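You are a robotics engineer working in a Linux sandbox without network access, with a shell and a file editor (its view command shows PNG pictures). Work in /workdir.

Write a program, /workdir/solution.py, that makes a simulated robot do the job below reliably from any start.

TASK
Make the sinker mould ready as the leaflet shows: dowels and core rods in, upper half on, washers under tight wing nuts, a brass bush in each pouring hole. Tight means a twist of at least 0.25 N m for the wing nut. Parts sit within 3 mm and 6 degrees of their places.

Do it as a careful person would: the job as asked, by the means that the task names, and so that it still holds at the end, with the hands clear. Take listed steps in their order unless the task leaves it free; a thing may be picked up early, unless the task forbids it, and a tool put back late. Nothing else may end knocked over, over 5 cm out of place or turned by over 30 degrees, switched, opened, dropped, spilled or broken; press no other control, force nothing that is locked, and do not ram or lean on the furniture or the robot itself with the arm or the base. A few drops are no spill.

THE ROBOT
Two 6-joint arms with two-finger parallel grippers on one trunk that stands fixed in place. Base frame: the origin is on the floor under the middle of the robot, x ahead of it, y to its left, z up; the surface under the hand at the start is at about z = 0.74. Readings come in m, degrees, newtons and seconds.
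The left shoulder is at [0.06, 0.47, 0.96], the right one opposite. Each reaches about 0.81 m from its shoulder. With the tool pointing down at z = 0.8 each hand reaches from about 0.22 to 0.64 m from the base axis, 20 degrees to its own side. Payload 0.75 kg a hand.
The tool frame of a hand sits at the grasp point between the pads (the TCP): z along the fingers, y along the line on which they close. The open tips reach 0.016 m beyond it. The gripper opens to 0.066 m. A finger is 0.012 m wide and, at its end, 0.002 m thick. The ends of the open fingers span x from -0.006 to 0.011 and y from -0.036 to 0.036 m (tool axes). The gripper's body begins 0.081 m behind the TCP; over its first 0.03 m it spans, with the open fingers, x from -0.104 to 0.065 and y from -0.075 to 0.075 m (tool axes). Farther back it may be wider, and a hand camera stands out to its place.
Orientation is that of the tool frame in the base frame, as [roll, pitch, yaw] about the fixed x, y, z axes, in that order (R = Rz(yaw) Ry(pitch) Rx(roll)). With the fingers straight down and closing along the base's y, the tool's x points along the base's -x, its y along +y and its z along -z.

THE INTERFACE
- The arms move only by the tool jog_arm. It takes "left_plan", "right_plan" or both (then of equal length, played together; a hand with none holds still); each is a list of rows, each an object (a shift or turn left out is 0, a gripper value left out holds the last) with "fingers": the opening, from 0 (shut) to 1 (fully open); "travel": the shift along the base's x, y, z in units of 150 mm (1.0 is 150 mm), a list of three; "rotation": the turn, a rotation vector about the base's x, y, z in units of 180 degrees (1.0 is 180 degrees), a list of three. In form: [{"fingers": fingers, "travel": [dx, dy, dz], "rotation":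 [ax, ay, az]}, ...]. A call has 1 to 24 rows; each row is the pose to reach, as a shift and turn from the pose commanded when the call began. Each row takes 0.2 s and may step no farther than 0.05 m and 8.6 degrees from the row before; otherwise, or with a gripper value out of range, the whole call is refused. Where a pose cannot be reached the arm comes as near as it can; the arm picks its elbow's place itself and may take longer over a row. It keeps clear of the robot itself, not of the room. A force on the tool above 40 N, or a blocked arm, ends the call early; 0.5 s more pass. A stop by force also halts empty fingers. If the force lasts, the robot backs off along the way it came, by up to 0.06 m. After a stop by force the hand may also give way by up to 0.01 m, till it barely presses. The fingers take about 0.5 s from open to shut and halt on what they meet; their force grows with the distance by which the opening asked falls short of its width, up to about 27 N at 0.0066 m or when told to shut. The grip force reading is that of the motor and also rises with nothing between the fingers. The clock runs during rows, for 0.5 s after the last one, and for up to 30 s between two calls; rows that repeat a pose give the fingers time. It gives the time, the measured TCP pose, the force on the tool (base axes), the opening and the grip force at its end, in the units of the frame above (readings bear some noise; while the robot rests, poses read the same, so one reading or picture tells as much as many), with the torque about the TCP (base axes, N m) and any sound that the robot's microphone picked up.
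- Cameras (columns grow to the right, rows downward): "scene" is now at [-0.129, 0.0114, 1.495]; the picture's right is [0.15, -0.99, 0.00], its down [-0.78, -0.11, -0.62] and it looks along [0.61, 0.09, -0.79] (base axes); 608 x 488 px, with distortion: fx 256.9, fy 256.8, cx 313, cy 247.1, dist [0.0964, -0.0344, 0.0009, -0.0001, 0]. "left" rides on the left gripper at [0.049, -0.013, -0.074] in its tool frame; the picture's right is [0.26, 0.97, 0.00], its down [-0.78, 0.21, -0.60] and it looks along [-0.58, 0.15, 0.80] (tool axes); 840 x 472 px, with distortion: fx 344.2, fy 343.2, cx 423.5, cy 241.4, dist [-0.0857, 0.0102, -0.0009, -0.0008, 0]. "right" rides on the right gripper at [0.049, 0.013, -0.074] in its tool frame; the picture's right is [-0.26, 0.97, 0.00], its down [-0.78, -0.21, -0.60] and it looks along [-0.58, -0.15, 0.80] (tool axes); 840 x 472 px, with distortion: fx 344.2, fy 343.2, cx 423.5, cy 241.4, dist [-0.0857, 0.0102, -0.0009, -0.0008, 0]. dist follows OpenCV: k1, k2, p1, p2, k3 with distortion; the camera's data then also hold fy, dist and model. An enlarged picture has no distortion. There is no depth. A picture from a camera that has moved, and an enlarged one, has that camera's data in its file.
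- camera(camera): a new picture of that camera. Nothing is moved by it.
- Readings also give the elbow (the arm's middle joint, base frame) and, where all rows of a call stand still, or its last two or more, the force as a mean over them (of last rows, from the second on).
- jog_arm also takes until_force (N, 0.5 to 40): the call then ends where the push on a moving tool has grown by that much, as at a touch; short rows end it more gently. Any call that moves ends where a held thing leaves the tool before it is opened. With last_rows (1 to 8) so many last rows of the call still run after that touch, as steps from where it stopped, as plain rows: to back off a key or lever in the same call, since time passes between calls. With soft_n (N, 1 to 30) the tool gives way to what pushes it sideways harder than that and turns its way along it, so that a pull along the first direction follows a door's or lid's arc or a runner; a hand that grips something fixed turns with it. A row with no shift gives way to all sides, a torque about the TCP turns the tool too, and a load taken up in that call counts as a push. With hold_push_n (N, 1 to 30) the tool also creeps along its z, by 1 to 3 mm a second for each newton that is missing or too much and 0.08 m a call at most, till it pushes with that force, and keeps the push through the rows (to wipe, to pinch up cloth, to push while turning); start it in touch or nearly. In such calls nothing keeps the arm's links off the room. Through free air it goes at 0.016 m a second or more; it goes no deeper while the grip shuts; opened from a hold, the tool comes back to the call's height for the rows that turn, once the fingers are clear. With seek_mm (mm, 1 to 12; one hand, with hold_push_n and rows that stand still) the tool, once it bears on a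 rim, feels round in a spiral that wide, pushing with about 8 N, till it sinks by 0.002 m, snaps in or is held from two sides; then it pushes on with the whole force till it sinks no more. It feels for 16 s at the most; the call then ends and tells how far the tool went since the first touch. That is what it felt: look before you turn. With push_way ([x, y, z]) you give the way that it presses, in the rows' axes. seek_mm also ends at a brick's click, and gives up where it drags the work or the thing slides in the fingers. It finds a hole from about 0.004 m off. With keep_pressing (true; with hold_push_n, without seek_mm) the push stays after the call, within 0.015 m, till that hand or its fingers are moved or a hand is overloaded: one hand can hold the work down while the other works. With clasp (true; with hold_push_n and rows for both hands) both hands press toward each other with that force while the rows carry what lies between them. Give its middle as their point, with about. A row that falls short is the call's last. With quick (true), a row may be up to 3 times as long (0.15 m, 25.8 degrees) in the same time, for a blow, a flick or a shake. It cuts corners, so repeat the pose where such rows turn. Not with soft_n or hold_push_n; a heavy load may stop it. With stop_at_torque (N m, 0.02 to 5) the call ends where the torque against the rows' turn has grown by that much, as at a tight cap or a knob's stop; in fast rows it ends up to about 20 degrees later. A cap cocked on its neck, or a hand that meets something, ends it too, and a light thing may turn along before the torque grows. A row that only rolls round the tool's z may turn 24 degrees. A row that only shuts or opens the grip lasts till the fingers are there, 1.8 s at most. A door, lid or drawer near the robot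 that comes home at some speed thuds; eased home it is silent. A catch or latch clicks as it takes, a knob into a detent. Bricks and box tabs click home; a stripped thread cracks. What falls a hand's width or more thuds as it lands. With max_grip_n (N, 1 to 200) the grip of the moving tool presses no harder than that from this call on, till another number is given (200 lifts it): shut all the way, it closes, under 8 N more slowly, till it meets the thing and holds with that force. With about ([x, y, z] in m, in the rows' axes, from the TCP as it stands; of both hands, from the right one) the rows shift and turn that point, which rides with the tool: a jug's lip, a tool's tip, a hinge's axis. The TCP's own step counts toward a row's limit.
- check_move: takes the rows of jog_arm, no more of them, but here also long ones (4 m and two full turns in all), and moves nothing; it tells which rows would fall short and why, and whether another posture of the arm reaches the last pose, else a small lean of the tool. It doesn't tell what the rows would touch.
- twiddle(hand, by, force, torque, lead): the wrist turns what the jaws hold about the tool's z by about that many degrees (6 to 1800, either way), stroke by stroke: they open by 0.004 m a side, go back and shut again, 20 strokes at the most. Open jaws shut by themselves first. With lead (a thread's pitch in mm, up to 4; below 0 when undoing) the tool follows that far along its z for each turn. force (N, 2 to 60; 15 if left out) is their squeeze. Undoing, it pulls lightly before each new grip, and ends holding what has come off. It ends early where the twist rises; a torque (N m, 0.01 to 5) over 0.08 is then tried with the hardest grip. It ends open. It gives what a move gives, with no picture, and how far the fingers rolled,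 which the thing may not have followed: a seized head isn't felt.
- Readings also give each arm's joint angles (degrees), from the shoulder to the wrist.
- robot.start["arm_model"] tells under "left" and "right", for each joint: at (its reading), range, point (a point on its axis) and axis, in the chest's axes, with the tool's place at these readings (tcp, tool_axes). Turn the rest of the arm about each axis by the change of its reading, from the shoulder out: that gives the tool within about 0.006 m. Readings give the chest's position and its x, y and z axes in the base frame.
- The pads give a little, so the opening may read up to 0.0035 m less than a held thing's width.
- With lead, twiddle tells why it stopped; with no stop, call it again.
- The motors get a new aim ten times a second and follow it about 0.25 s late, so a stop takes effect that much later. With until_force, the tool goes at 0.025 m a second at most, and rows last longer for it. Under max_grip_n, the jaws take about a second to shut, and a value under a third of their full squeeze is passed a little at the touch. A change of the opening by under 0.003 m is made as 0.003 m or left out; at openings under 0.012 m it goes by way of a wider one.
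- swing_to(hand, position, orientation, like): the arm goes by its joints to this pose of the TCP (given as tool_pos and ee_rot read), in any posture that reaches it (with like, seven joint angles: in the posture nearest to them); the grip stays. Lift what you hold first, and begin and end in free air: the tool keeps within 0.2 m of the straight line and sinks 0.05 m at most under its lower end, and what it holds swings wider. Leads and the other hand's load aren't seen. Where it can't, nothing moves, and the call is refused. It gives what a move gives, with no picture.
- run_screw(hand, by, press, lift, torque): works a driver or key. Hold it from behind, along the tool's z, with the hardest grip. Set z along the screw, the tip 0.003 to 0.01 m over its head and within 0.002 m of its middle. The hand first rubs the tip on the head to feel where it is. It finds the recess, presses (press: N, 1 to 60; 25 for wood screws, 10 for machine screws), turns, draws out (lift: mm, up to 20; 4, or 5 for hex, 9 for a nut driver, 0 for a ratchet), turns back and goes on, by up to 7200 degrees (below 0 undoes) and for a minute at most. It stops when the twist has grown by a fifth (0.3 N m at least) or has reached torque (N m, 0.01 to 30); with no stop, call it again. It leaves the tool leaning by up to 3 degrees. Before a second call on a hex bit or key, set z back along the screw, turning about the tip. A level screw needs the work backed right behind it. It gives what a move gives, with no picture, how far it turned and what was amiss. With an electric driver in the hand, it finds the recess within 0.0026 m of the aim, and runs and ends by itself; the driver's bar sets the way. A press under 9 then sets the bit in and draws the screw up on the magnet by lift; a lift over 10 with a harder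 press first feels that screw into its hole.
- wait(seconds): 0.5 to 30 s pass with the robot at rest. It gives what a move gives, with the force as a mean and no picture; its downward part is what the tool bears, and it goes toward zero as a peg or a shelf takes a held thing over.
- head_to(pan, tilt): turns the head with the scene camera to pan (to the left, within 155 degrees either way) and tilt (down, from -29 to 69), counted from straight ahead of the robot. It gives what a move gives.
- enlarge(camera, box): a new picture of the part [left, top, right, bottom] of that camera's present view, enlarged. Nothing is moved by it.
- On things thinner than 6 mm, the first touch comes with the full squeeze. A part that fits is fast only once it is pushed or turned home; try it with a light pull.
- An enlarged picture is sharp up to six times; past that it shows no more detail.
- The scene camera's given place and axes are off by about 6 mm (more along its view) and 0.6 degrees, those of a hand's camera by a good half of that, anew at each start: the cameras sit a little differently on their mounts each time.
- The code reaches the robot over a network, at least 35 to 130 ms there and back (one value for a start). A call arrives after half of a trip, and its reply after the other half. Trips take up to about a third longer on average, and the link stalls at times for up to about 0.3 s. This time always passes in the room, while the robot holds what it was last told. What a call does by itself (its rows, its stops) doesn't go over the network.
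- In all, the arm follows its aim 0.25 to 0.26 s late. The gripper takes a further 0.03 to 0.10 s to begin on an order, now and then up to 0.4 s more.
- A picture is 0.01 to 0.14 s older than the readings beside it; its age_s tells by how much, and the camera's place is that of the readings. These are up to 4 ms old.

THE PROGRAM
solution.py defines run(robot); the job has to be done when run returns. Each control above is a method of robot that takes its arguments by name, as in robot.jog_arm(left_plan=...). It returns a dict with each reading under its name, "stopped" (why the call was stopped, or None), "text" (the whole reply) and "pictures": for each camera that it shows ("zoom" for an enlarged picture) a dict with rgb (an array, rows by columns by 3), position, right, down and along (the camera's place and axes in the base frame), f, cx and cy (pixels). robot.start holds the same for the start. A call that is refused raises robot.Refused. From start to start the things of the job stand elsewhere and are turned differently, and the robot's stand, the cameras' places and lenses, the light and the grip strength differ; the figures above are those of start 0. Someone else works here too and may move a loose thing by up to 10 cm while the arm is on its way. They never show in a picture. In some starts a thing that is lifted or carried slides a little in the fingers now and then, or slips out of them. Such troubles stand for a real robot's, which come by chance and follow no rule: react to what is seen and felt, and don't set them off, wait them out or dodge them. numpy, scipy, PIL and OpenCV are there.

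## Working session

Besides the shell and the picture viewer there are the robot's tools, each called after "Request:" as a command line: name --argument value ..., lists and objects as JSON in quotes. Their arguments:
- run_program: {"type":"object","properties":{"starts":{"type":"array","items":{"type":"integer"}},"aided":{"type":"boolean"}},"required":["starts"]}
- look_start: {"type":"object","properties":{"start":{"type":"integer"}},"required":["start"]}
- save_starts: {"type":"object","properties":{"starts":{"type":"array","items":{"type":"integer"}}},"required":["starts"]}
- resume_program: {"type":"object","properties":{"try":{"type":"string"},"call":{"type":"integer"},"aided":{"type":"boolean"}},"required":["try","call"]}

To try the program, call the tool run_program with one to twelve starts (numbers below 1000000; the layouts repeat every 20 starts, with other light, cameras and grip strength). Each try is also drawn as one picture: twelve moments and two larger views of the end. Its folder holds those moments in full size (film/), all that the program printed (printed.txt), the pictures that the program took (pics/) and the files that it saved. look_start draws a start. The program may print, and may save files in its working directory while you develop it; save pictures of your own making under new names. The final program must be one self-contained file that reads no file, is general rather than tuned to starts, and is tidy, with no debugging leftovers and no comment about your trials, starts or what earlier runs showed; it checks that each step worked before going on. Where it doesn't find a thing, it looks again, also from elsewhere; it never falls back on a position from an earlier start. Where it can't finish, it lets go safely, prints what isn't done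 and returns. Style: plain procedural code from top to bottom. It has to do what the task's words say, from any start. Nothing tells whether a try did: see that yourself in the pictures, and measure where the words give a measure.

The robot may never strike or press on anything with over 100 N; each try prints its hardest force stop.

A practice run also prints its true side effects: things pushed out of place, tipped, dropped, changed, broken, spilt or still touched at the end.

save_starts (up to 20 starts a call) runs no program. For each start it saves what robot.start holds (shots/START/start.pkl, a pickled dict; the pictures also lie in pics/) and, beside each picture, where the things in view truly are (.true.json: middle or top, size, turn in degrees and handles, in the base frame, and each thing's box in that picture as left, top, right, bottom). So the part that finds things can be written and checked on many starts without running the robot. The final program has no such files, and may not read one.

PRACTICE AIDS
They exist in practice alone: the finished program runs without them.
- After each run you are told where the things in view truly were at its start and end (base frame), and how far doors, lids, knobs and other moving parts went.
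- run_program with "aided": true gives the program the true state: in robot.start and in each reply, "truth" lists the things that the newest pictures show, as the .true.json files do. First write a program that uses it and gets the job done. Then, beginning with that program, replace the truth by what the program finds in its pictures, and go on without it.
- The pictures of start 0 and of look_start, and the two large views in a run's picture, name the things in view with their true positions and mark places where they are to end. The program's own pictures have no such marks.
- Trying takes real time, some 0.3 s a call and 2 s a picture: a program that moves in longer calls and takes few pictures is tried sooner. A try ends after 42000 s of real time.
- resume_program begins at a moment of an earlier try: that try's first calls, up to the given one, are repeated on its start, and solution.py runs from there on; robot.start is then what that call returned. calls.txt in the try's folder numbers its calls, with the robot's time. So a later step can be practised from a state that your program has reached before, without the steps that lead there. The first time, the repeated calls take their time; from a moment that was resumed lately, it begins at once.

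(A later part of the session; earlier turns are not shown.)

```bash
cd /workdir; cat src/p6_plan.py
```

```text
# ---------------------------------------------------------------- room and grips

CELL, MAP_CORNER, MAP_SIZE = 2 * MM, np.array([0.1, -0.8]), np.array([400, 826])
MAP_POINTS = np.stack(np.meshgrid(*[np.arange(n) * CELL for n in MAP_SIZE], indexing="ij"), -1) + MAP_CORNER
FULL_OPENING = 66 * MM
PLAYS = np.array([10, 7, 4.5]) * MM
LEEWAY = 3 * MM
TIP = np.array([3.1, 0, 16.7]) * MM
WORKING_REACH = 0.592
# The upper front edge of the robot's own plinth, as x and z.
PLINTH_CORNER = np.array([0.168, 0.822])
SET_DOWN_COST = 5
UPPER_MASS = 0.5


def cells_of(points):
    x, y = (np.clip(((points[..., i] - MAP_CORNER[i]) / CELL + 0.5).astype(int), 0, MAP_SIZE[i] - 1) for i in (0, 1))
    return x * MAP_SIZE[1] + y


def disc(radius):
    return cv2.getStructuringElement(cv2.MORPH_ELLIPSE, (2 * radius + 1, 2 * radius + 1))


def front_edge(job, view):
    """How far ahead the bench begins."""
    aim_view(job, view)
    rows = MAP_POINTS[55:200, 160:640:8]
    green = sample(colours_of(job, view), project(view, np.dstack([rows, 0 * rows[..., 0] + TABLE]))[0].round()) == BENCH
    return rows[np.argmax(green.mean(1) > 0.4), 0, 0]


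def chart_clutter(job, view):
    """Maps the height of whatever large stands on the bench and is no part of the job, taken to be as deep as high."""
    colours = colours_of(job, view)
    foreign = ((colours == WOOD) | (colours > DIM)).astype(np.uint8)
    for thing in known(job):
        blank(view, foreign, FORMS[thing.kind], place_of(job, thing), 0)
    foreign = cv2.morphologyEx(cv2.morphologyEx(foreign, cv2.MORPH_CLOSE, disc(1)), cv2.MORPH_OPEN, disc(12))
    points = MAP_POINTS[::2, ::2]
    covered, heights = points[..., 0] > job.front + 0.01, np.full(points.shape[:2], TABLE, np.float32)
    for level in np.arange(0, 0.7, 0.014):
        covered &= sample(foreign, project(view, np.dstack([points, 0 * heights + TABLE + level]))[0].round()) > 0
        heights += covered * 0.55 * 0.014
    heights = cv2.morphologyEx(heights, cv2.MORPH_CLOSE, np.ones((1, 21)))
    job.clutter = cv2.resize(heights, tuple(MAP_SIZE[::-1]), interpolation=cv2.INTER_NEAREST)
    job.clutter[MAP_POINTS[..., 0] < job.front] = TABLE - 2 * MM


def relief(job, things):
    """The height of the clutter and of the given things over each cell."""
    heights = job.clutter.copy()
    for thing in things:
        for solid in FORMS[thing.kind].solids:
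            corners = apply(thing.T, solid["corners"])[:, :2] - MAP_CORNER
            window = tuple(slice(max(0, int(a / CELL)), int(b / CELL) + 2) for a, b in zip(corners.min(0), corners.max(0)))
            normals = solid["normals"] @ thing.T[:3, :3].T
            room = solid["offsets"] + normals @ thing.T[:3, 3] - MAP_POINTS[window] @ normals[:, :2].T
            room += 0.6 * MM * np.linalg.norm(normals[:, :2], axis=1)
            up = normals[:, 2] > -1e-6
            top = (room[..., up] / np.maximum(normals[up, 2], 1e-6)).min(-1)
            bottom = (room[..., ~up] / normals[~up, 2]).max(-1)
            heights[window] = np.maximum(heights[window], np.where(top > bottom, top, 0))
    return heights


def room_of(job, *besides):
    """The relief of all that is not held, as it is and widened for finger tips, fingers and the gripper's body."""
    heights = relief(job, [thing for thing in known(job) if not thing.hand and thing not in besides])
    return Record(plain=heights, **{name: cv2.dilate(heights, disc(radius)).ravel()
                                    for name, radius in (("tips", 1), ("fingers", 2), ("body", 5))})


def hand_points(opening):
    """Points on the finger tips, on the rest of the fingers and on the gripper's body, in the tool's axes."""
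    def slices(levels, count):
        return np.array([(x, side * (opening / MM / 2 + y), z) for z in levels for side in (-1, 1)
                         for x in np.linspace(-1.75 - 0.38 * (16.7 - z), 8.1 + 0.26 * (16.7 - z), count)
                         for y in (0.1 * (16.7 - z), 1.7 + 0.41 * (16.7 - z))]) * MM

    body = [(x, y, z) for x, z in ((-17, -72), (19, -72), (-25, -100), (30, -100)) for y in range(-78, 79, 26)]
    body += [(x, y, z) for x, z in ((55, -71), (66, -82), (36, -85), (-104, -95), (-114, -120), (-84, -105), (-40, -87))
             for y in (-21, 0, 21)]
    body += [(x, y, -190) for x in (-40, 40) for y in (-40, 40)]
    return slices((16.7, 12, 7, 1), 3), slices((-6, -15, -25, -36, -48), 4), np.array(body) * MM


def headroom(heights, T, points):
    """How far the lowest of some points, carried by each of the poses T, stays over a relief."""
    moved = points.astype(np.float32) @ T[:, :3, :3].astype(np.float32).transpose(0, 2, 1) + T[:, None, :3, 3].astype(np.float32)
    return (moved[..., 2] - heights[cells_of(moved)]).min(1)


def tip_room(heights, T, width, play):
    """How far the finger tips stay over a relief while they shut on a part from play beyond its width."""
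    return headroom(heights, T, np.vstack([hand_points(width + play)[0], hand_points(width)[0]]))


def crowding(room, T, width):
    """What it costs to grip something of this width at the poses T; infinite where the hand has no room."""
    _, fingers, body = hand_points(width + PLAYS[0])
    space = headroom(room.body, T, body) / MM
    cost = np.where(space < 3, np.inf, np.maximum(12 - space, 0) / 4.5)
    free = np.flatnonzero(cost < np.inf)
    T = T[free]
    edge = np.vstack([hand_points(width + play)[0][:12] for play in (0, PLAYS[-1])])
    space = headroom(room.fingers, T, fingers) / MM
    cost[free] += np.where((space < -2) | (headroom(room.plain.ravel(), T, edge) < -LEEWAY), np.inf, np.maximum(3 - space, 0))
    for heights, play, weight in ((room.tips, PLAYS[-1], 4), (room.tips, PLAYS[0], 1.5), (room.body, PLAYS[0], 0.4)):
        cost[free] += weight * np.clip((MM - tip_room(heights, T, width, play)) / (6 * MM), 0, 1)
    return cost


def plinth_room(T):
    """How much room the gripper has at the poses T before the robot takes it to meet its own plinth."""
    body = T[:, :3] @ np.array([(-0.006, 0, -0.073, 1), (-0.032, 0, -0.104, 1)]).T
    return np.linalg.norm(np.maximum(body[:, ::2] - PLINTH_CORNER[:, None], 0), axis=1).min(1) - 0.095


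def strain(job, hand, T, load=0):
    """What the arm's posture costs with the tool at the poses T; infinite where it is out of reach."""
    q, reach = readings_for(job, hand, T)
    spare = np.minimum(q - JOINT_LOW, JOINT_HIGH - q)
    stretch = reach + 0.024 * load
    cost = (np.maximum(stretch - 0.54, 0) / 0.035) ** 2 + (np.maximum(stretch - 0.574, 0) / 0.01) ** 2
    cost += (np.arccos(np.clip(-T[:, 2, 2], -1, 1)) / (32 * DEG)) ** 2 + (T[:, 2, 1] / 0.2) ** 2
    cost += (np.maximum(35 * DEG - spare[:, 4], 0) / (20 * DEG)) ** 2 + 0.1 * np.abs(q[:, 5])
    return np.where((plinth_room(T) > 0) & (reach < WORKING_REACH) & (spare > 6 * DEG).all(1), cost, np.inf)


def pose_over(job, point, distance, opening, anew=False):
    """The hand and pose, pointing at a point from a distance, that are easiest to get to or that see it anew."""
    poses = np.array([pose(point) @ spin(2, yaw * DEG) @ spin(1, lean * DEG) @ DOWN @ pose(-distance * EZ)
                      for yaw in range(0, 360, 15) for lean in range(-30, 41, 10)])
    ways = np.array([np.abs(readings_for(job, hand, poses)[0] - job.arms[hand].q).max(1) for hand in HANDS])
    cost = np.array([strain(job, hand, poses) for hand in HANDS]) + 3 * crowding(room_of(job), poses, opening)
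    cost += 2 * np.abs(ways - job.dice.uniform(1.2, 2.6)) if anew else 0.5 * ways
    side, best = np.unravel_index(cost.argmin(), cost.shape)
    return HANDS[side] if cost.min() < np.inf else None, poses[best]


def make_grip(T, width, bite, seats=False, roll=24, load=0, risk=0):
    """A pinch of the origin of T, with the tips bite millimetres past it and the jaws up to roll degrees off level."""
    return Record(T=T @ DOWN @ pose(bite * MM * EZ - TIP), width=width * MM, seats=seats, roll=roll * DEG, load=load, risk=risk)


def grips_across(height, heading, width, bite, leans=range(-180, 180, 5), seats=True, **more):
    """Grips at a height on a part's axis that lean from it by some degrees."""
    return [make_grip(pose(height * MM * EZ) @ spin(2, heading * DEG) @ spin(1, lean * DEG), width, bite, seats, **more)
            for lean in leans]


def grips_along(height, width, bite, headings=(0,), **more):
    """Grips of a part by its ends."""
    return [make_grip(pose(height * MM * EZ) @ spin(2, heading * DEG) @ spin(0, side * DEG), width, bite, **more)
            for heading in headings for side in (-90, 90)]


HUB_GRIP = make_grip(pose(np.array([-1.6, 0, -5.3]) * MM), 15.3, 1.5, seats=True)
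GRIPS = {"dowel": (grips_across(9, 0, 9.7, 1.5) + grips_along(0, 30, 2.5)
                   + grips_across(-1, 0, 9.7, 1.5, seats=False)[::3] + grips_across(-9, 0, 9.7, 1.5, seats=False)[::3]),
         "rod": grips_across(-27, 0, 12.8, 2.5) + grips_across(-4, 0, 3.8, 2, seats=False)[::2],
         "bush": grips_across(4, 0, 21.6, 2.5) + grips_along(0, 22.2, 3),
         "washer": grips_across(0, 0, 21.8, 0.7, range(-35, 36, 5)),
         "upper": [grip for heading in (0, 180)
                   for grip in grips_across(2.5, heading, 52, 1.5, range(-30, 31, 5), load=UPPER_MASS)],
         "nut": ([HUB_GRIP] + grips_across(-5.3, 0, 15.3, 1.5, range(-35, 36, 5), seats=False)
                 + grips_across(-5.3, 0, 15.3, 0.5, range(160, 201, 10), seats=False, roll=35)
                 + grips_along(-5.3, 9.4, 0.5, np.linspace(-30, 30, 9), roll=65)
                 + grips_along(-5.3, 9.4, -3.2, range(-30, 31, 15), roll=65, risk=5))}
# The turns about its axis that leave a part as it was.
ALIKE = {kind: spin(2, np.arange(0, 360, step) * DEG)
         for kind, step in dict(dowel=10, bush=10, washer=10, rod=90, nut=180, upper=360).items()}
# A rod that lies rolled a little may be pinched askew, and either end of a dowel may become its top.
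ASKEW = dict(ALIKE, rod=(ALIKE["rod"][:, None] @ spin(2, np.array([0, -10, 10, -20, 20]) * DEG)).reshape(-1, 4, 4),
             dowel=np.vstack([ALIKE["dowel"], ALIKE["dowel"] @ spin(0, np.pi)]))


def grip_costs(job, room, places, turns, grips):
    """For each place of a part, each hand and each grip: the cost at the best of some turns, and that turn."""
    parts = np.reshape(places, (-1, 1, 4, 4)) @ turns
    costs = np.full((len(places), 2, len(grips), len(turns)), np.inf)
    for g, grip in enumerate(grips):
        upward = parts[:, :, 2, :3] @ grip.T[:3, :3]
        place, turned = np.nonzero((upward[..., 2] < -np.cos(max(grip.roll, 58 * DEG)))
                                   & (np.abs(upward[..., 1]) < np.sin(grip.roll)))
        T = parts[place, turned] @ grip.T
        cost = np.array([strain(job, hand, T, grip.load) for hand in HANDS])
        some = np.flatnonzero(cost.min(0) < np.inf)
        if len(some):
            cost[:, some] += crowding(room, T[some], grip.width)
        costs[place, :, g, turned] = cost.T + grip.risk
    return costs.min(-1), costs.argmin(-1)


def parking_places(job, room, kind, barred, tilts):
    """Poses with one of some tilts in which a part can be set down on flat free ground, clear of the barred cells."""
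    form, places, dice = FORMS[kind], [], job.dice
    high = cv2.dilate(room.plain + barred, disc(5)).ravel()
    low = cv2.erode(room.plain, disc(2)).ravel()
    levels = TABLE + MM * np.array([0, PLATE_TOP, BOARD_TOP] + [UPPER_TOP] * (kind == "washer"))
    spots = MAP_POINTS[::5, ::5].reshape(-1, 2)
    far = np.array([np.linalg.norm(spots - SHOULDER[hand][:2], axis=1) for hand in HANDS])
    spots = spots[np.argsort(far.max(0) + dice.uniform(0, 0.25, len(spots)) + (far.min(0) > 0.6) + (spots[:, 0] < job.front + 0.04))]
    for tilt in tilts:
        yaws = [0] if kind in ROUND and tilt[2, 2] == 1 else np.arange(0, 360, 30)
        for yaw in yaws:
            T = spin(2, yaw * DEG) @ tilt
            steps = [np.linspace(a, b, int((b - a) / (6 * MM)) + 2) for a, b in zip(form.corners.min(0), form.corners.max(0))]
            foot = np.unique(apply(T, np.stack(np.meshgrid(*steps), -1).reshape(-1, 3))[:, :2].round(4), axis=0)
            cells = cells_of(spots[:1500, None] + foot)
            floor = low[cells].min(1)
            flat = np.flatnonzero((high[cells].max(1) < floor + MM) & (np.abs(floor[:, None] - levels).min(1) < MM))
            flat = np.r_[flat[:12], dice.permutation(flat[12:])[:12]] if len(yaws) > 1 else flat[:400:3]
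            places += [pose([*spots[i], floor[i] - apply(T, form.corners)[:, 2].min()]) @ T for i in flat]
    return places


def tipping_places(job):
    """Poses on the mould from which a nut falls upright, and those it falls into.

    A nut on its side can only be held by its end faces, and the hand has to roll far to raise it: that takes a high place.
    """
    upright = [job.base.T @ pose(np.array([x, BLOCK_Y, UPPER_TOP + 10]) * MM) @ spin(2, yaw * DEG)
               for x in (-51, -17, 17, 51) for yaw in range(0, 360, 15)]
    edge = pose(np.array([0, -7.75, -10]) * MM)
    ways = (edge @ spin(0, 30 * DEG) @ inverse(edge), np.eye(4))
    return ([T @ way @ spin(2, turned * DEG) for T in upright for turned in range(-30, 31, 15)] for way in ways)


def toppling_places(places):
    """Poses on its wing tips from which a nut falls on its side, and those of some places that it falls into."""
    tips, lying = pose(9.5 * MM * EZ), [T for T in places if T[2, 2] < 0.5][::3]
    return [raised(T @ tips @ spin(0, 67 * DEG) @ inverse(tips), -6 * MM) for T in lying], lying


def plan_route(job, kind, seats, barred=0, tilts=None):
    """The places on the way of a part, what is left to do from each, and what each grip costs from then on.

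    Without seats, the way ends at any parking place.
    """
    def costs_at(places):
        return grip_costs(job, room, places, ALIKE[kind], GRIPS[kind])[0]

    room = room_of(job, *[thing for thing in loose(job, kind) if seats and lies_on_mould(job, thing) and kind != "nut"])
    tilts = tilts or [spin(0, rest * DEG) for rest in dict(rod=(90,), upper=(0,), washer=(0,)).get(kind, (0, 90))]
    places = seats + parking_places(job, room, kind, barred, tilts)
    put = costs_at(places)
    put[:len(seats), :, [not grip.seats for grip in GRIPS[kind]]] = np.inf
    rests, take = places, put
    if kind == "nut":
        for tipped, fallen in [toppling_places(places)] + ([tipping_places(job)] if seats else []):
            put, take = np.vstack([put, costs_at(tipped)]), np.vstack([take, costs_at(fallen)])
            places, rests = places + tipped, rests + fallen
    left = np.where(np.arange(len(places)) < (len(seats) or len(places)), 0, np.inf)
    for _ in range(5):
        onward = (put + left[:, None, None]).min(0, initial=np.inf)
        left = np.minimum(left, (take + onward).min((1, 2)) + SET_DOWN_COST)
    return Record(places=places, rests=rests, seats=len(seats), left=left, onward=onward)


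def best_move(job, thing, route):
    """The hand and grip with which a part is best picked up for a route; the more often it was tried, the more by chance."""
    costs, turns = grip_costs(job, room_of(job, thing), [thing.T], ASKEW[thing.kind], GRIPS[thing.kind])
    total = costs[0] + route.onward + max(thing.tries - 2, 0) * job.dice.uniform(0, 1, route.onward.shape)
    at = np.unravel_index(total.argmin(), total.shape)
    return Record(thing=thing, cost=total[at], effort=costs[0][at], hand=HANDS[at[0]], grip=GRIPS[thing.kind][at[1]],
                  turn=ASKEW[thing.kind][turns[0][at]])


def best_push(job, thing):
    """Where a finger tip begins and ends that pushes a part along the ground to where it has the best grip."""
    room, points = room_of(job, thing), apply(thing.T, FORMS[thing.kind].point)
    middle = np.r_[points.mean(0)[:2], points[:, 2].min() + 2 * MM]
    shifts = np.array([spin(2, angle)[:3, 0] * length for angle in np.arange(16) * np.pi / 8 for length in (0.02, 0.035, 0.05)])
    starts = middle + unit(shifts) * ((unit(shifts) @ (points - middle).T).min(1, keepdims=True) - 8 * MM)
    ends = middle + shifts - 5 * MM * unit(shifts)
    way = points + np.linspace(0.2, 1, 5)[:, None, None, None] * shifts[:, None]
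    blocked = (room.plain.ravel()[cells_of(way)] > way[..., 2] + 2 * MM).mean((0, 2))
    blocked += (cv2.dilate(room.plain, disc(3)).ravel()[cells_of(np.linspace(starts, ends, 12))] > middle[2]).mean(0)
    costs = grip_costs(job, room, [pose(shift) @ thing.T for shift in shifts], ASKEW[thing.kind], GRIPS[thing.kind])[0]
    costs = np.minimum(costs.min((1, 2)), 20) + 300 * blocked + 40 * np.linalg.norm(shifts, axis=1)
    costs += 100 * (way[-1, ..., 0].min(-1) < job.front + 0.02) + job.dice.uniform(0, thing.tries, len(costs))
    return starts[costs.argmin()], ends[costs.argmin()]


def best_place(job, hand, route):
    """Where on its route a part is best put, as it now sits in the hand: the place's index and the part's turn."""
    thing, grip, side = job.arms[hand].held, job.arms[hand].grip, HANDS.index(hand)
    held = Record(**{**vars(grip), "T": inverse(thing.T)})
    room = room_of(job)
    for drop in (0, 3 * MM, 6 * MM):
        costs, turns = grip_costs(job, room, [raised(T, drop) for T in route.places], ALIKE[thing.kind], [held])
        total = costs[:, side, 0] + route.left
        total[:route.seats] += -SET_DOWN_COST / 2 if grip.seats else np.inf
        if total.min(initial=np.inf) < np.inf:
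            return total.argmin(), ALIKE[thing.kind][turns[total.argmin(), side, 0]]
    raise Trouble(f"no way to put the {thing.kind} down")


# ---------------------------------------------------------------- bringing the mould within reach

DRAG_X = 103 * MM
TRAIL = 0.27
EASY_REACH = 0.555
# A corner of the base may stand out so far over the bench's edge before a foot goes over it.
MOST_OVERHANG = 20 * MM


def state_of(T):
    """The base's x, y and yaw."""
    return np.r_[T[:2, 3], yaw_of(T)]


def base_poses(states):
    T = spin(2, states[..., 2])
    T[..., :2, 3], T[..., 2, 3] = states[..., :2], TABLE
    return T


def on_base(states, x, y):
    """Where a point of the base (metres) lies in some states."""
    c, s = np.cos(states[..., 2]), np.sin(states[..., 2])
    return np.stack([states[..., 0] + c * x - s * y, states[..., 1] + s * x + c * y], -1)


def shortfall(hand, states, seat, axis=None):
    """How far an upright hand falls short of a seat; if it may lean along one axis of the base only, counted along that."""
    to = on_base(states, *seat[:2, 3]) - SHOULDER[hand][:2]
    if axis is None:
        return np.maximum(np.linalg.norm(to, axis=-1) - EASY_REACH, 0)
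    to = np.abs(on_base(states * [0, 0, -1], to[..., 0], to[..., 1]))
    room = EASY_REACH ** 2 - to[..., 1 - axis] ** 2
    return np.maximum(to[..., axis] - np.sign(room) * np.sqrt(np.abs(room)), 0)


def awkwardness(job, states):
    """How hard the mould is to work on: above all, a hand has to stand upright over each stud."""
    cost = sum((np.minimum(*(shortfall(hand, states, seat) for hand in HANDS)) / 0.01) ** 2 for seat in SEATS["nut"])
    cost += (np.maximum(job.front - plate_outline(states)[..., 0].min(-1), 0) / 0.015) ** 2
    for kind, axis, most in (("dowel", None, 4), ("rod", 1, 4), ("upper", 0, 12), ("bush", None, 4)):
        hand = HANDS[int(sum(thing.T[1, 3] for thing in loose(job, kind)) < 0)]
        cost += sum(np.minimum((shortfall(hand, states, seat, axis) / 0.1) ** 2, 1) * most for seat in SEATS[kind]) / 2
    return cost


def drag_grips(end):
    """Tool poses in the base's axes with the fingers on the sides of its block, at one of its ends."""
    return np.array([pose([end * DRAG_X, BLOCK_Y * MM, (17 + abs(roll) / 6) * MM]) @ spin(0, roll * DEG)
                     @ spin(1, lean * DEG) @ spin(2, flip) @ DOWN @ pose(-TIP)
                     for roll in (0, -11, 11) for lean in range(-40, 41, 10) for flip in (0, np.pi)])


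def plate_outline(states):
    x, y = np.linspace(-0.13, 0.13, 14), np.linspace(-0.055, 0.055, 7)
    return on_base(states[..., None, :], np.r_[x, x, 0 * y - 0.13, 0 * y + 0.13], np.r_[0 * x - 0.055, 0 * x + 0.055, y, y])


def free_distance(heights):
    return cv2.distanceTransform((heights < TABLE + MM).astype(np.uint8), cv2.DIST_L2, 3).ravel() * CELL


def pulled(state, end, shifts):
    """The states that the base passes through when one end is led along each of some shifts, in centimetre steps."""
    held, yaw, trace = on_base(state, end * DRAG_X, BLOCK_Y * MM), np.full(len(shifts), state[2]), []
    for step in range(1, 17):
        yaw = yaw + end * (np.cos(yaw) * shifts[:, 1] - np.sin(yaw) * shifts[:, 0]) / TRAIL
        trace.append(np.c_[on_base(np.c_[held + step * shifts, yaw], -end * DRAG_X, -BLOCK_Y * MM), yaw])
    return np.array(trace)


def stroke_costs(job, state, end, grip, ways):
    """What each centimetre costs that an end is led along some ways: the fingers slip on a lengthwise or a rolled pull."""
    cost = 0.02 + 0.15 * (ways @ spin(2, state[2])[:2, 0]) ** 4 + 0.6 * (abs(grip[1, 2]) > 0.1)
    for there, same, way in job.vain:
        if same == end and np.linalg.norm((there - state) / [0.02, 0.02, 0.15]) < 1:
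            cost += 3 * (ways @ way > 0.7)
    return cost


def plan_drags(job):
    """The strokes that bring the base, drawn like a trailer by one end or the other, to a better place."""
    fixed = free_distance(relief(job, known(job, *BOARDS)))
    movable, room = free_distance(relief(job, loose(job))), room_of(job)
    start = state_of(job.base.T)
    least = min(7 * MM, fixed[cells_of(plate_outline(start))].min())
    nearest = min(job.front - MOST_OVERHANG, plate_outline(start)[:, 0].min() - MM)
    ways = spin(2, np.arange(24) * np.pi / 12)[:, :2, 0]
    grips = {end: drag_grips(end) for end in (-1, 1)}
    beam, best = [(0, start, [])], (awkwardness(job, start), [])
    for depth in range(8):
        ahead = []
        for (spent, state, strokes), end, hand in product(beam, grips, HANDS):
            tools = base_poses(state) @ grips[end]
            effort = strain(job, hand, tools) + 60 * np.abs(tools[:, 2, 1])
            effort += 0 if depth else crowding(room, tools, FULL_OPENING - PLAYS[-1])
            if effort.min() == np.inf:
                continue
            grip, trace = grips[end][effort.argmin()], pulled(state, end, 0.01 * ways)
            rim = plate_outline(trace)
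            barred = (fixed[cells_of(rim)].min(-1) < least) | (rim[..., 0].min(-1) < nearest)
            barred |= strain(job, hand, base_poses(trace.reshape(-1, 3)) @ grip).reshape(barred.shape) == np.inf
            cost = stroke_costs(job, state, end, grip, ways) + 0.4 * (movable[cells_of(rim)].min(-1) < least)
            cost = np.cumsum(np.where(barred, np.inf, cost), 0) + spent + 0.8 + 0.15 * effort.min()
            ahead += [(cost[step, i], trace[step, i], strokes, hand, end, grip, trace[:step + 1, i])
                      for step, i in np.argwhere(cost < np.inf) if step]
        if not ahead:
            break
        states = np.array([way[1] for way in ahead])
        worth = np.array([way[0] for way in ahead]) + awkwardness(job, states)
        order = np.argsort(worth)
        order = order[np.sort(np.unique(np.round(states[order] / [0.02, 0.02, 0.12]), axis=0, return_index=True)[1])]
        beam = [(spent, state, strokes + [Record(hand=hand, end=end, grip=grip, states=trace)])
                for spent, state, strokes, hand, end, grip, trace in (ahead[i] for i in order[:60])]
        best = min(best, (worth[order[0]], beam[0][2]), key=lambda way: way[0])
    return best[1]


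def swept_cells(strokes):
    """A map of where the base passes."""
    cells = np.zeros(MAP_SIZE, np.uint8)
    for stroke in strokes:
        for rim in plate_outline(stroke.states):
            paint(cells, (rim - MAP_CORNER)[:, ::-1] / CELL, 1)
    return cells
```

```bash
cd /workdir; cat src/p7_move.py
```

```text
# ---------------------------------------------------------------- moving

PARKED = {hand: pose([0.25, SHOULDER[hand][1], 1.05]) @ DOWN for hand in HANDS}
# A load is carried with the arm well bent: in a stretched arm the joints' friction reads as a great force.
LADEN_REACH = 0.555


def take_reply(job, hand, reply):
    arm = job.arms[hand]
    note_readings(job, reply)
    if reply["stopped"] or "out of reach" in reply["text"]:
        arm.aim, arm.astray = arm.q, True
        raise Trouble(f"the {hand} arm stopped: {reply['stopped'] or 'out of reach'}")


def send(job, hand, aims, opening=None, **options):
    """Commands the joint angles in aims one after the other, slowly under a load."""
    arm = job.arms[hand]
    start, poses, longest = chain(hand, arm.aim)[0], [], (0.011, 0.04) if arm.load else (0.04, 0.146)
    for a, b in zip([arm.aim] + aims, aims):
        count = int(abs(b - a)[2] / (1.5 * DEG)) + 1 if arm.load else 1
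        while True:
            path = [chain(hand, a + (b - a) * i / count)[0] for i in range(count + 1)]
            steps = np.array([gap(*pair) for pair in zip(path[1:], path)])
            excess = (np.linalg.norm(steps.reshape(-1, 2, 3), axis=2) / longest).max()
            if excess <= 1:
                break
            count = int(count * excess) + 1
        poses += path[1:]
    grip = {}
    if opening is not None:
        arm.asked = min(opening, FULL_OPENING)
        grip["fingers"] = arm.asked / FULL_OPENING
    while poses:
        steps = [gap(T, start) for T in poses[:20]]
        rows = [dict(travel=list(d[:3] / 0.15), rotation=list(d[3:] / np.pi), **grip) for d in steps]
        take_reply(job, hand, job.robot.jog_arm(**{hand + "_plan": rows}, **options))
        start, poses = poses[len(steps) - 1], poses[20:]
    arm.aim = aims[-1]


def swing(job, hand, aim):
    """Commands joint angles directly, after which the commanded pose is known for sure."""
    arm, T = job.arms[hand], chain(hand, aim)[0]
    angles = Rotation.from_matrix(T[:3, :3]).as_euler("xyz", degrees=True)
    like = np.insert(aim / DEG * ([1] * 6 if hand == "right" else [-1, 1, 1, -1, 1, -1]), 2, 0)
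    for _ in range(3):
        reply = job.robot.swing_to(hand=hand, position=list(T[:3, 3]), orientation=list(angles), like=list(like))
        if arm.held or "left the tool" not in (reply["stopped"] or ""):
            break
    take_reply(job, hand, reply)
    arm.aim, arm.astray = aim, False


def aim_for(arm, hand, q, last):
    """The command under which the joints come from the readings last to rest at q, for all their sag and friction."""
    arm.way = np.where(np.abs(q - last) > 0.02 * DEG, np.sign(q - last), arm.way)
    return q + yielding(hand, q, arm.load) + arm.way * FRICTION_LAG


def follow(job, hand, path, rest=0, **options):
    """Goes through a list of joint readings; a joint that turns back has its slack taken up first."""
    arm = job.arms[hand]
    before = arm.way
    aims = [aim_for(arm, hand, path[0], arm.q)]
    if (arm.way != before)[1:3].any():
        aims.insert(0, arm.q + yielding(hand, arm.q, arm.load) + 0.7 * arm.way * FRICTION_LAG)
    aims += [aim_for(arm, hand, q, last) for q, last in zip(path[1:], path)]
    send(job, hand, aims + aims[-1:] * rest, **options)


def creep(job, hand, T, point=TIP):
    """Makes a short move that brings a point of the tool exactly to its place.

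    The shoulder sticks too much for that, so it stays as it is where a slight lean of the tool makes up for it;
    the lean is slighter with the upper half, which jams on its dowels unless it is level.
    """
    arm, q = job.arms[hand], solve(job, hand, T)
    tool, points, axes = chain(hand, q)
    effect = np.vstack([np.cross(axes, apply(tool, point) - points).T / 0.01, axes.T])
    change = np.insert(np.linalg.lstsq(np.delete(effect, 1, 1), -effect[:, 1], rcond=None)[0], 1, 1) * (arm.q[1] - q[1])
    if np.linalg.norm(axes.T @ change) < (1 if arm.load else 3) * DEG and abs(change[1]) < (0.6 if arm.load else 2) * DEG:
        q += change
        arm.way[1] = 0
    swing(job, hand, aim_for(arm, hand, q, arm.q))


def line_to(job, hand, T, pace):
    """The joint readings along the straight way to T, about pace apart and kept within the joints' range."""
    start = tool_of(job, hand)
    d = gap(T, start)
    count = int(max(np.linalg.norm(d[:3]) / pace, np.linalg.norm(d[3:]) / (6 * DEG))) + 1
    path = readings_for(job, hand, [nudge(start, d * (i + 1) / count) for i in range(count)])[0]
    return list(np.clip(np.unwrap([job.arms[hand].q, *path], axis=0)[1:], JOINT_LOW, JOINT_HIGH))


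def glide(job, hand, T, pace=10 * MM, rest=1):
    solve(job, hand, T)
    follow(job, hand, line_to(job, hand, T, pace), rest)


def set_jaws(job, hand, opening):
    send(job, hand, [job.arms[hand].aim], opening)


def is_rolled(T):
    return abs(T[2, 1]) > 0.6


def lifted(job, hand, T, height, most=LONGEST_REACH - 2 * MM):
    """T raised along the fingers' faces, and drawn toward the shoulder as far as it would reach beyond most."""
    T = pose(height * (EZ if is_rolled(T) else unit(EZ - T[2, 1] * T[:3, 1]))) @ T
    excess = readings_for(job, hand, T)[1] - most
    return pose(max(excess, 0) * unit(SHOULDER[hand] - apply(T, -WRIST_TO_TCP * EZ))) @ T


def lift(job, hand, height, pace=10 * MM):
    """Draws a hand up from where it is, as well as its joints allow."""
    follow(job, hand, line_to(job, hand, lifted(job, hand, tool_of(job, hand), height), pace), rest=1)


def route_to(job, hand, q):
    """Joint readings that lead to q, over whatever stands in the way."""
    arm, heights = job.arms[hand], room_of(job).body
    points = np.vstack(hand_points(FULL_OPENING) + hand_points(0)[:1])
    if arm.held:
        points = np.vstack([points, apply(arm.held.T, FORMS[arm.held.kind].point[::5])])
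    ends, routes = [tool_of(job, hand), tool_of(job, hand, q)], []
    most = LADEN_REACH if arm.load else LONGEST_REACH - 2 * MM
    for floor in TABLE + np.array([0, 0.07, 0.1, 0.13, 0.17, 0.22, 0.3]):
        rises = [max(0, floor - apply(T, points)[:, 2].min()) for T in ends]
        corners = [readings_for(job, hand, lifted(job, hand, T, rise, most))[0] for T, rise in zip(ends, rises)]
        corners = [arm.q] + [np.clip(corner, JOINT_LOW, JOINT_HIGH) for corner in corners] + [q]
        poses = np.array([tool_of(job, hand, a + (b - a) * share) for a, b, count in zip(corners, corners[1:], (4, 30, 4))
                          for share in np.linspace(0, 1, count)])
        space, wanted = headroom(heights, poses, points), 0.022
        for T, there in zip(ends, space[[0, -1]]):
            away = np.linalg.norm((poses - T)[:, :2] @ np.array([[0.05, 0], [0, 0.05], [0, 0], [1, 1]]), axis=1).max(-1)
            wanted = np.minimum(wanted, there - 3 * MM + 0.5 * away)
        routes.append((min(0, (space - wanted).min(), plinth_room(poses).min() + 5 * MM), corners[1:]))
        if routes[-1][0] == 0:
            break
    return max(routes, key=lambda way: way[0])[1]


def regain(job, hand):
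    """After a stop, lifts the hand and gives it a known command again."""
    arm = job.arms[hand]
    if arm.astray:
        arm.way = np.zeros(6)
        lift(job, hand, np.clip(TABLE + (0.12 if arm.load else 0.2) - tool_of(job, hand)[2, 3], 0.001, 0.09))
        swing(job, hand, aim_for(arm, hand, arm.q, arm.q))


def go(job, hand, q, opening=None):
    regain(job, hand)
    arm, path = job.arms[hand], []
    for corner in route_to(job, hand, q):
        if np.abs(corner - (path[-1] if path else arm.q)).max() > 0.3 * DEG:
            path.append(corner)
    arm.parked = False
    follow(job, hand, path or [q], rest=1, opening=opening)


def park(job, hand):
    if not job.arms[hand].parked:
        go(job, hand, joints_for(hand, PARKED[hand])[0])
        job.arms[hand].parked = True


def travel(job, hand, T, opening=None):
    """Takes a hand to a pose in free air, with the other one out of the way."""
    q = solve(job, hand, T)
    park(job, HANDS[1 - HANDS.index(hand)])
    go(job, hand, q, opening)
```

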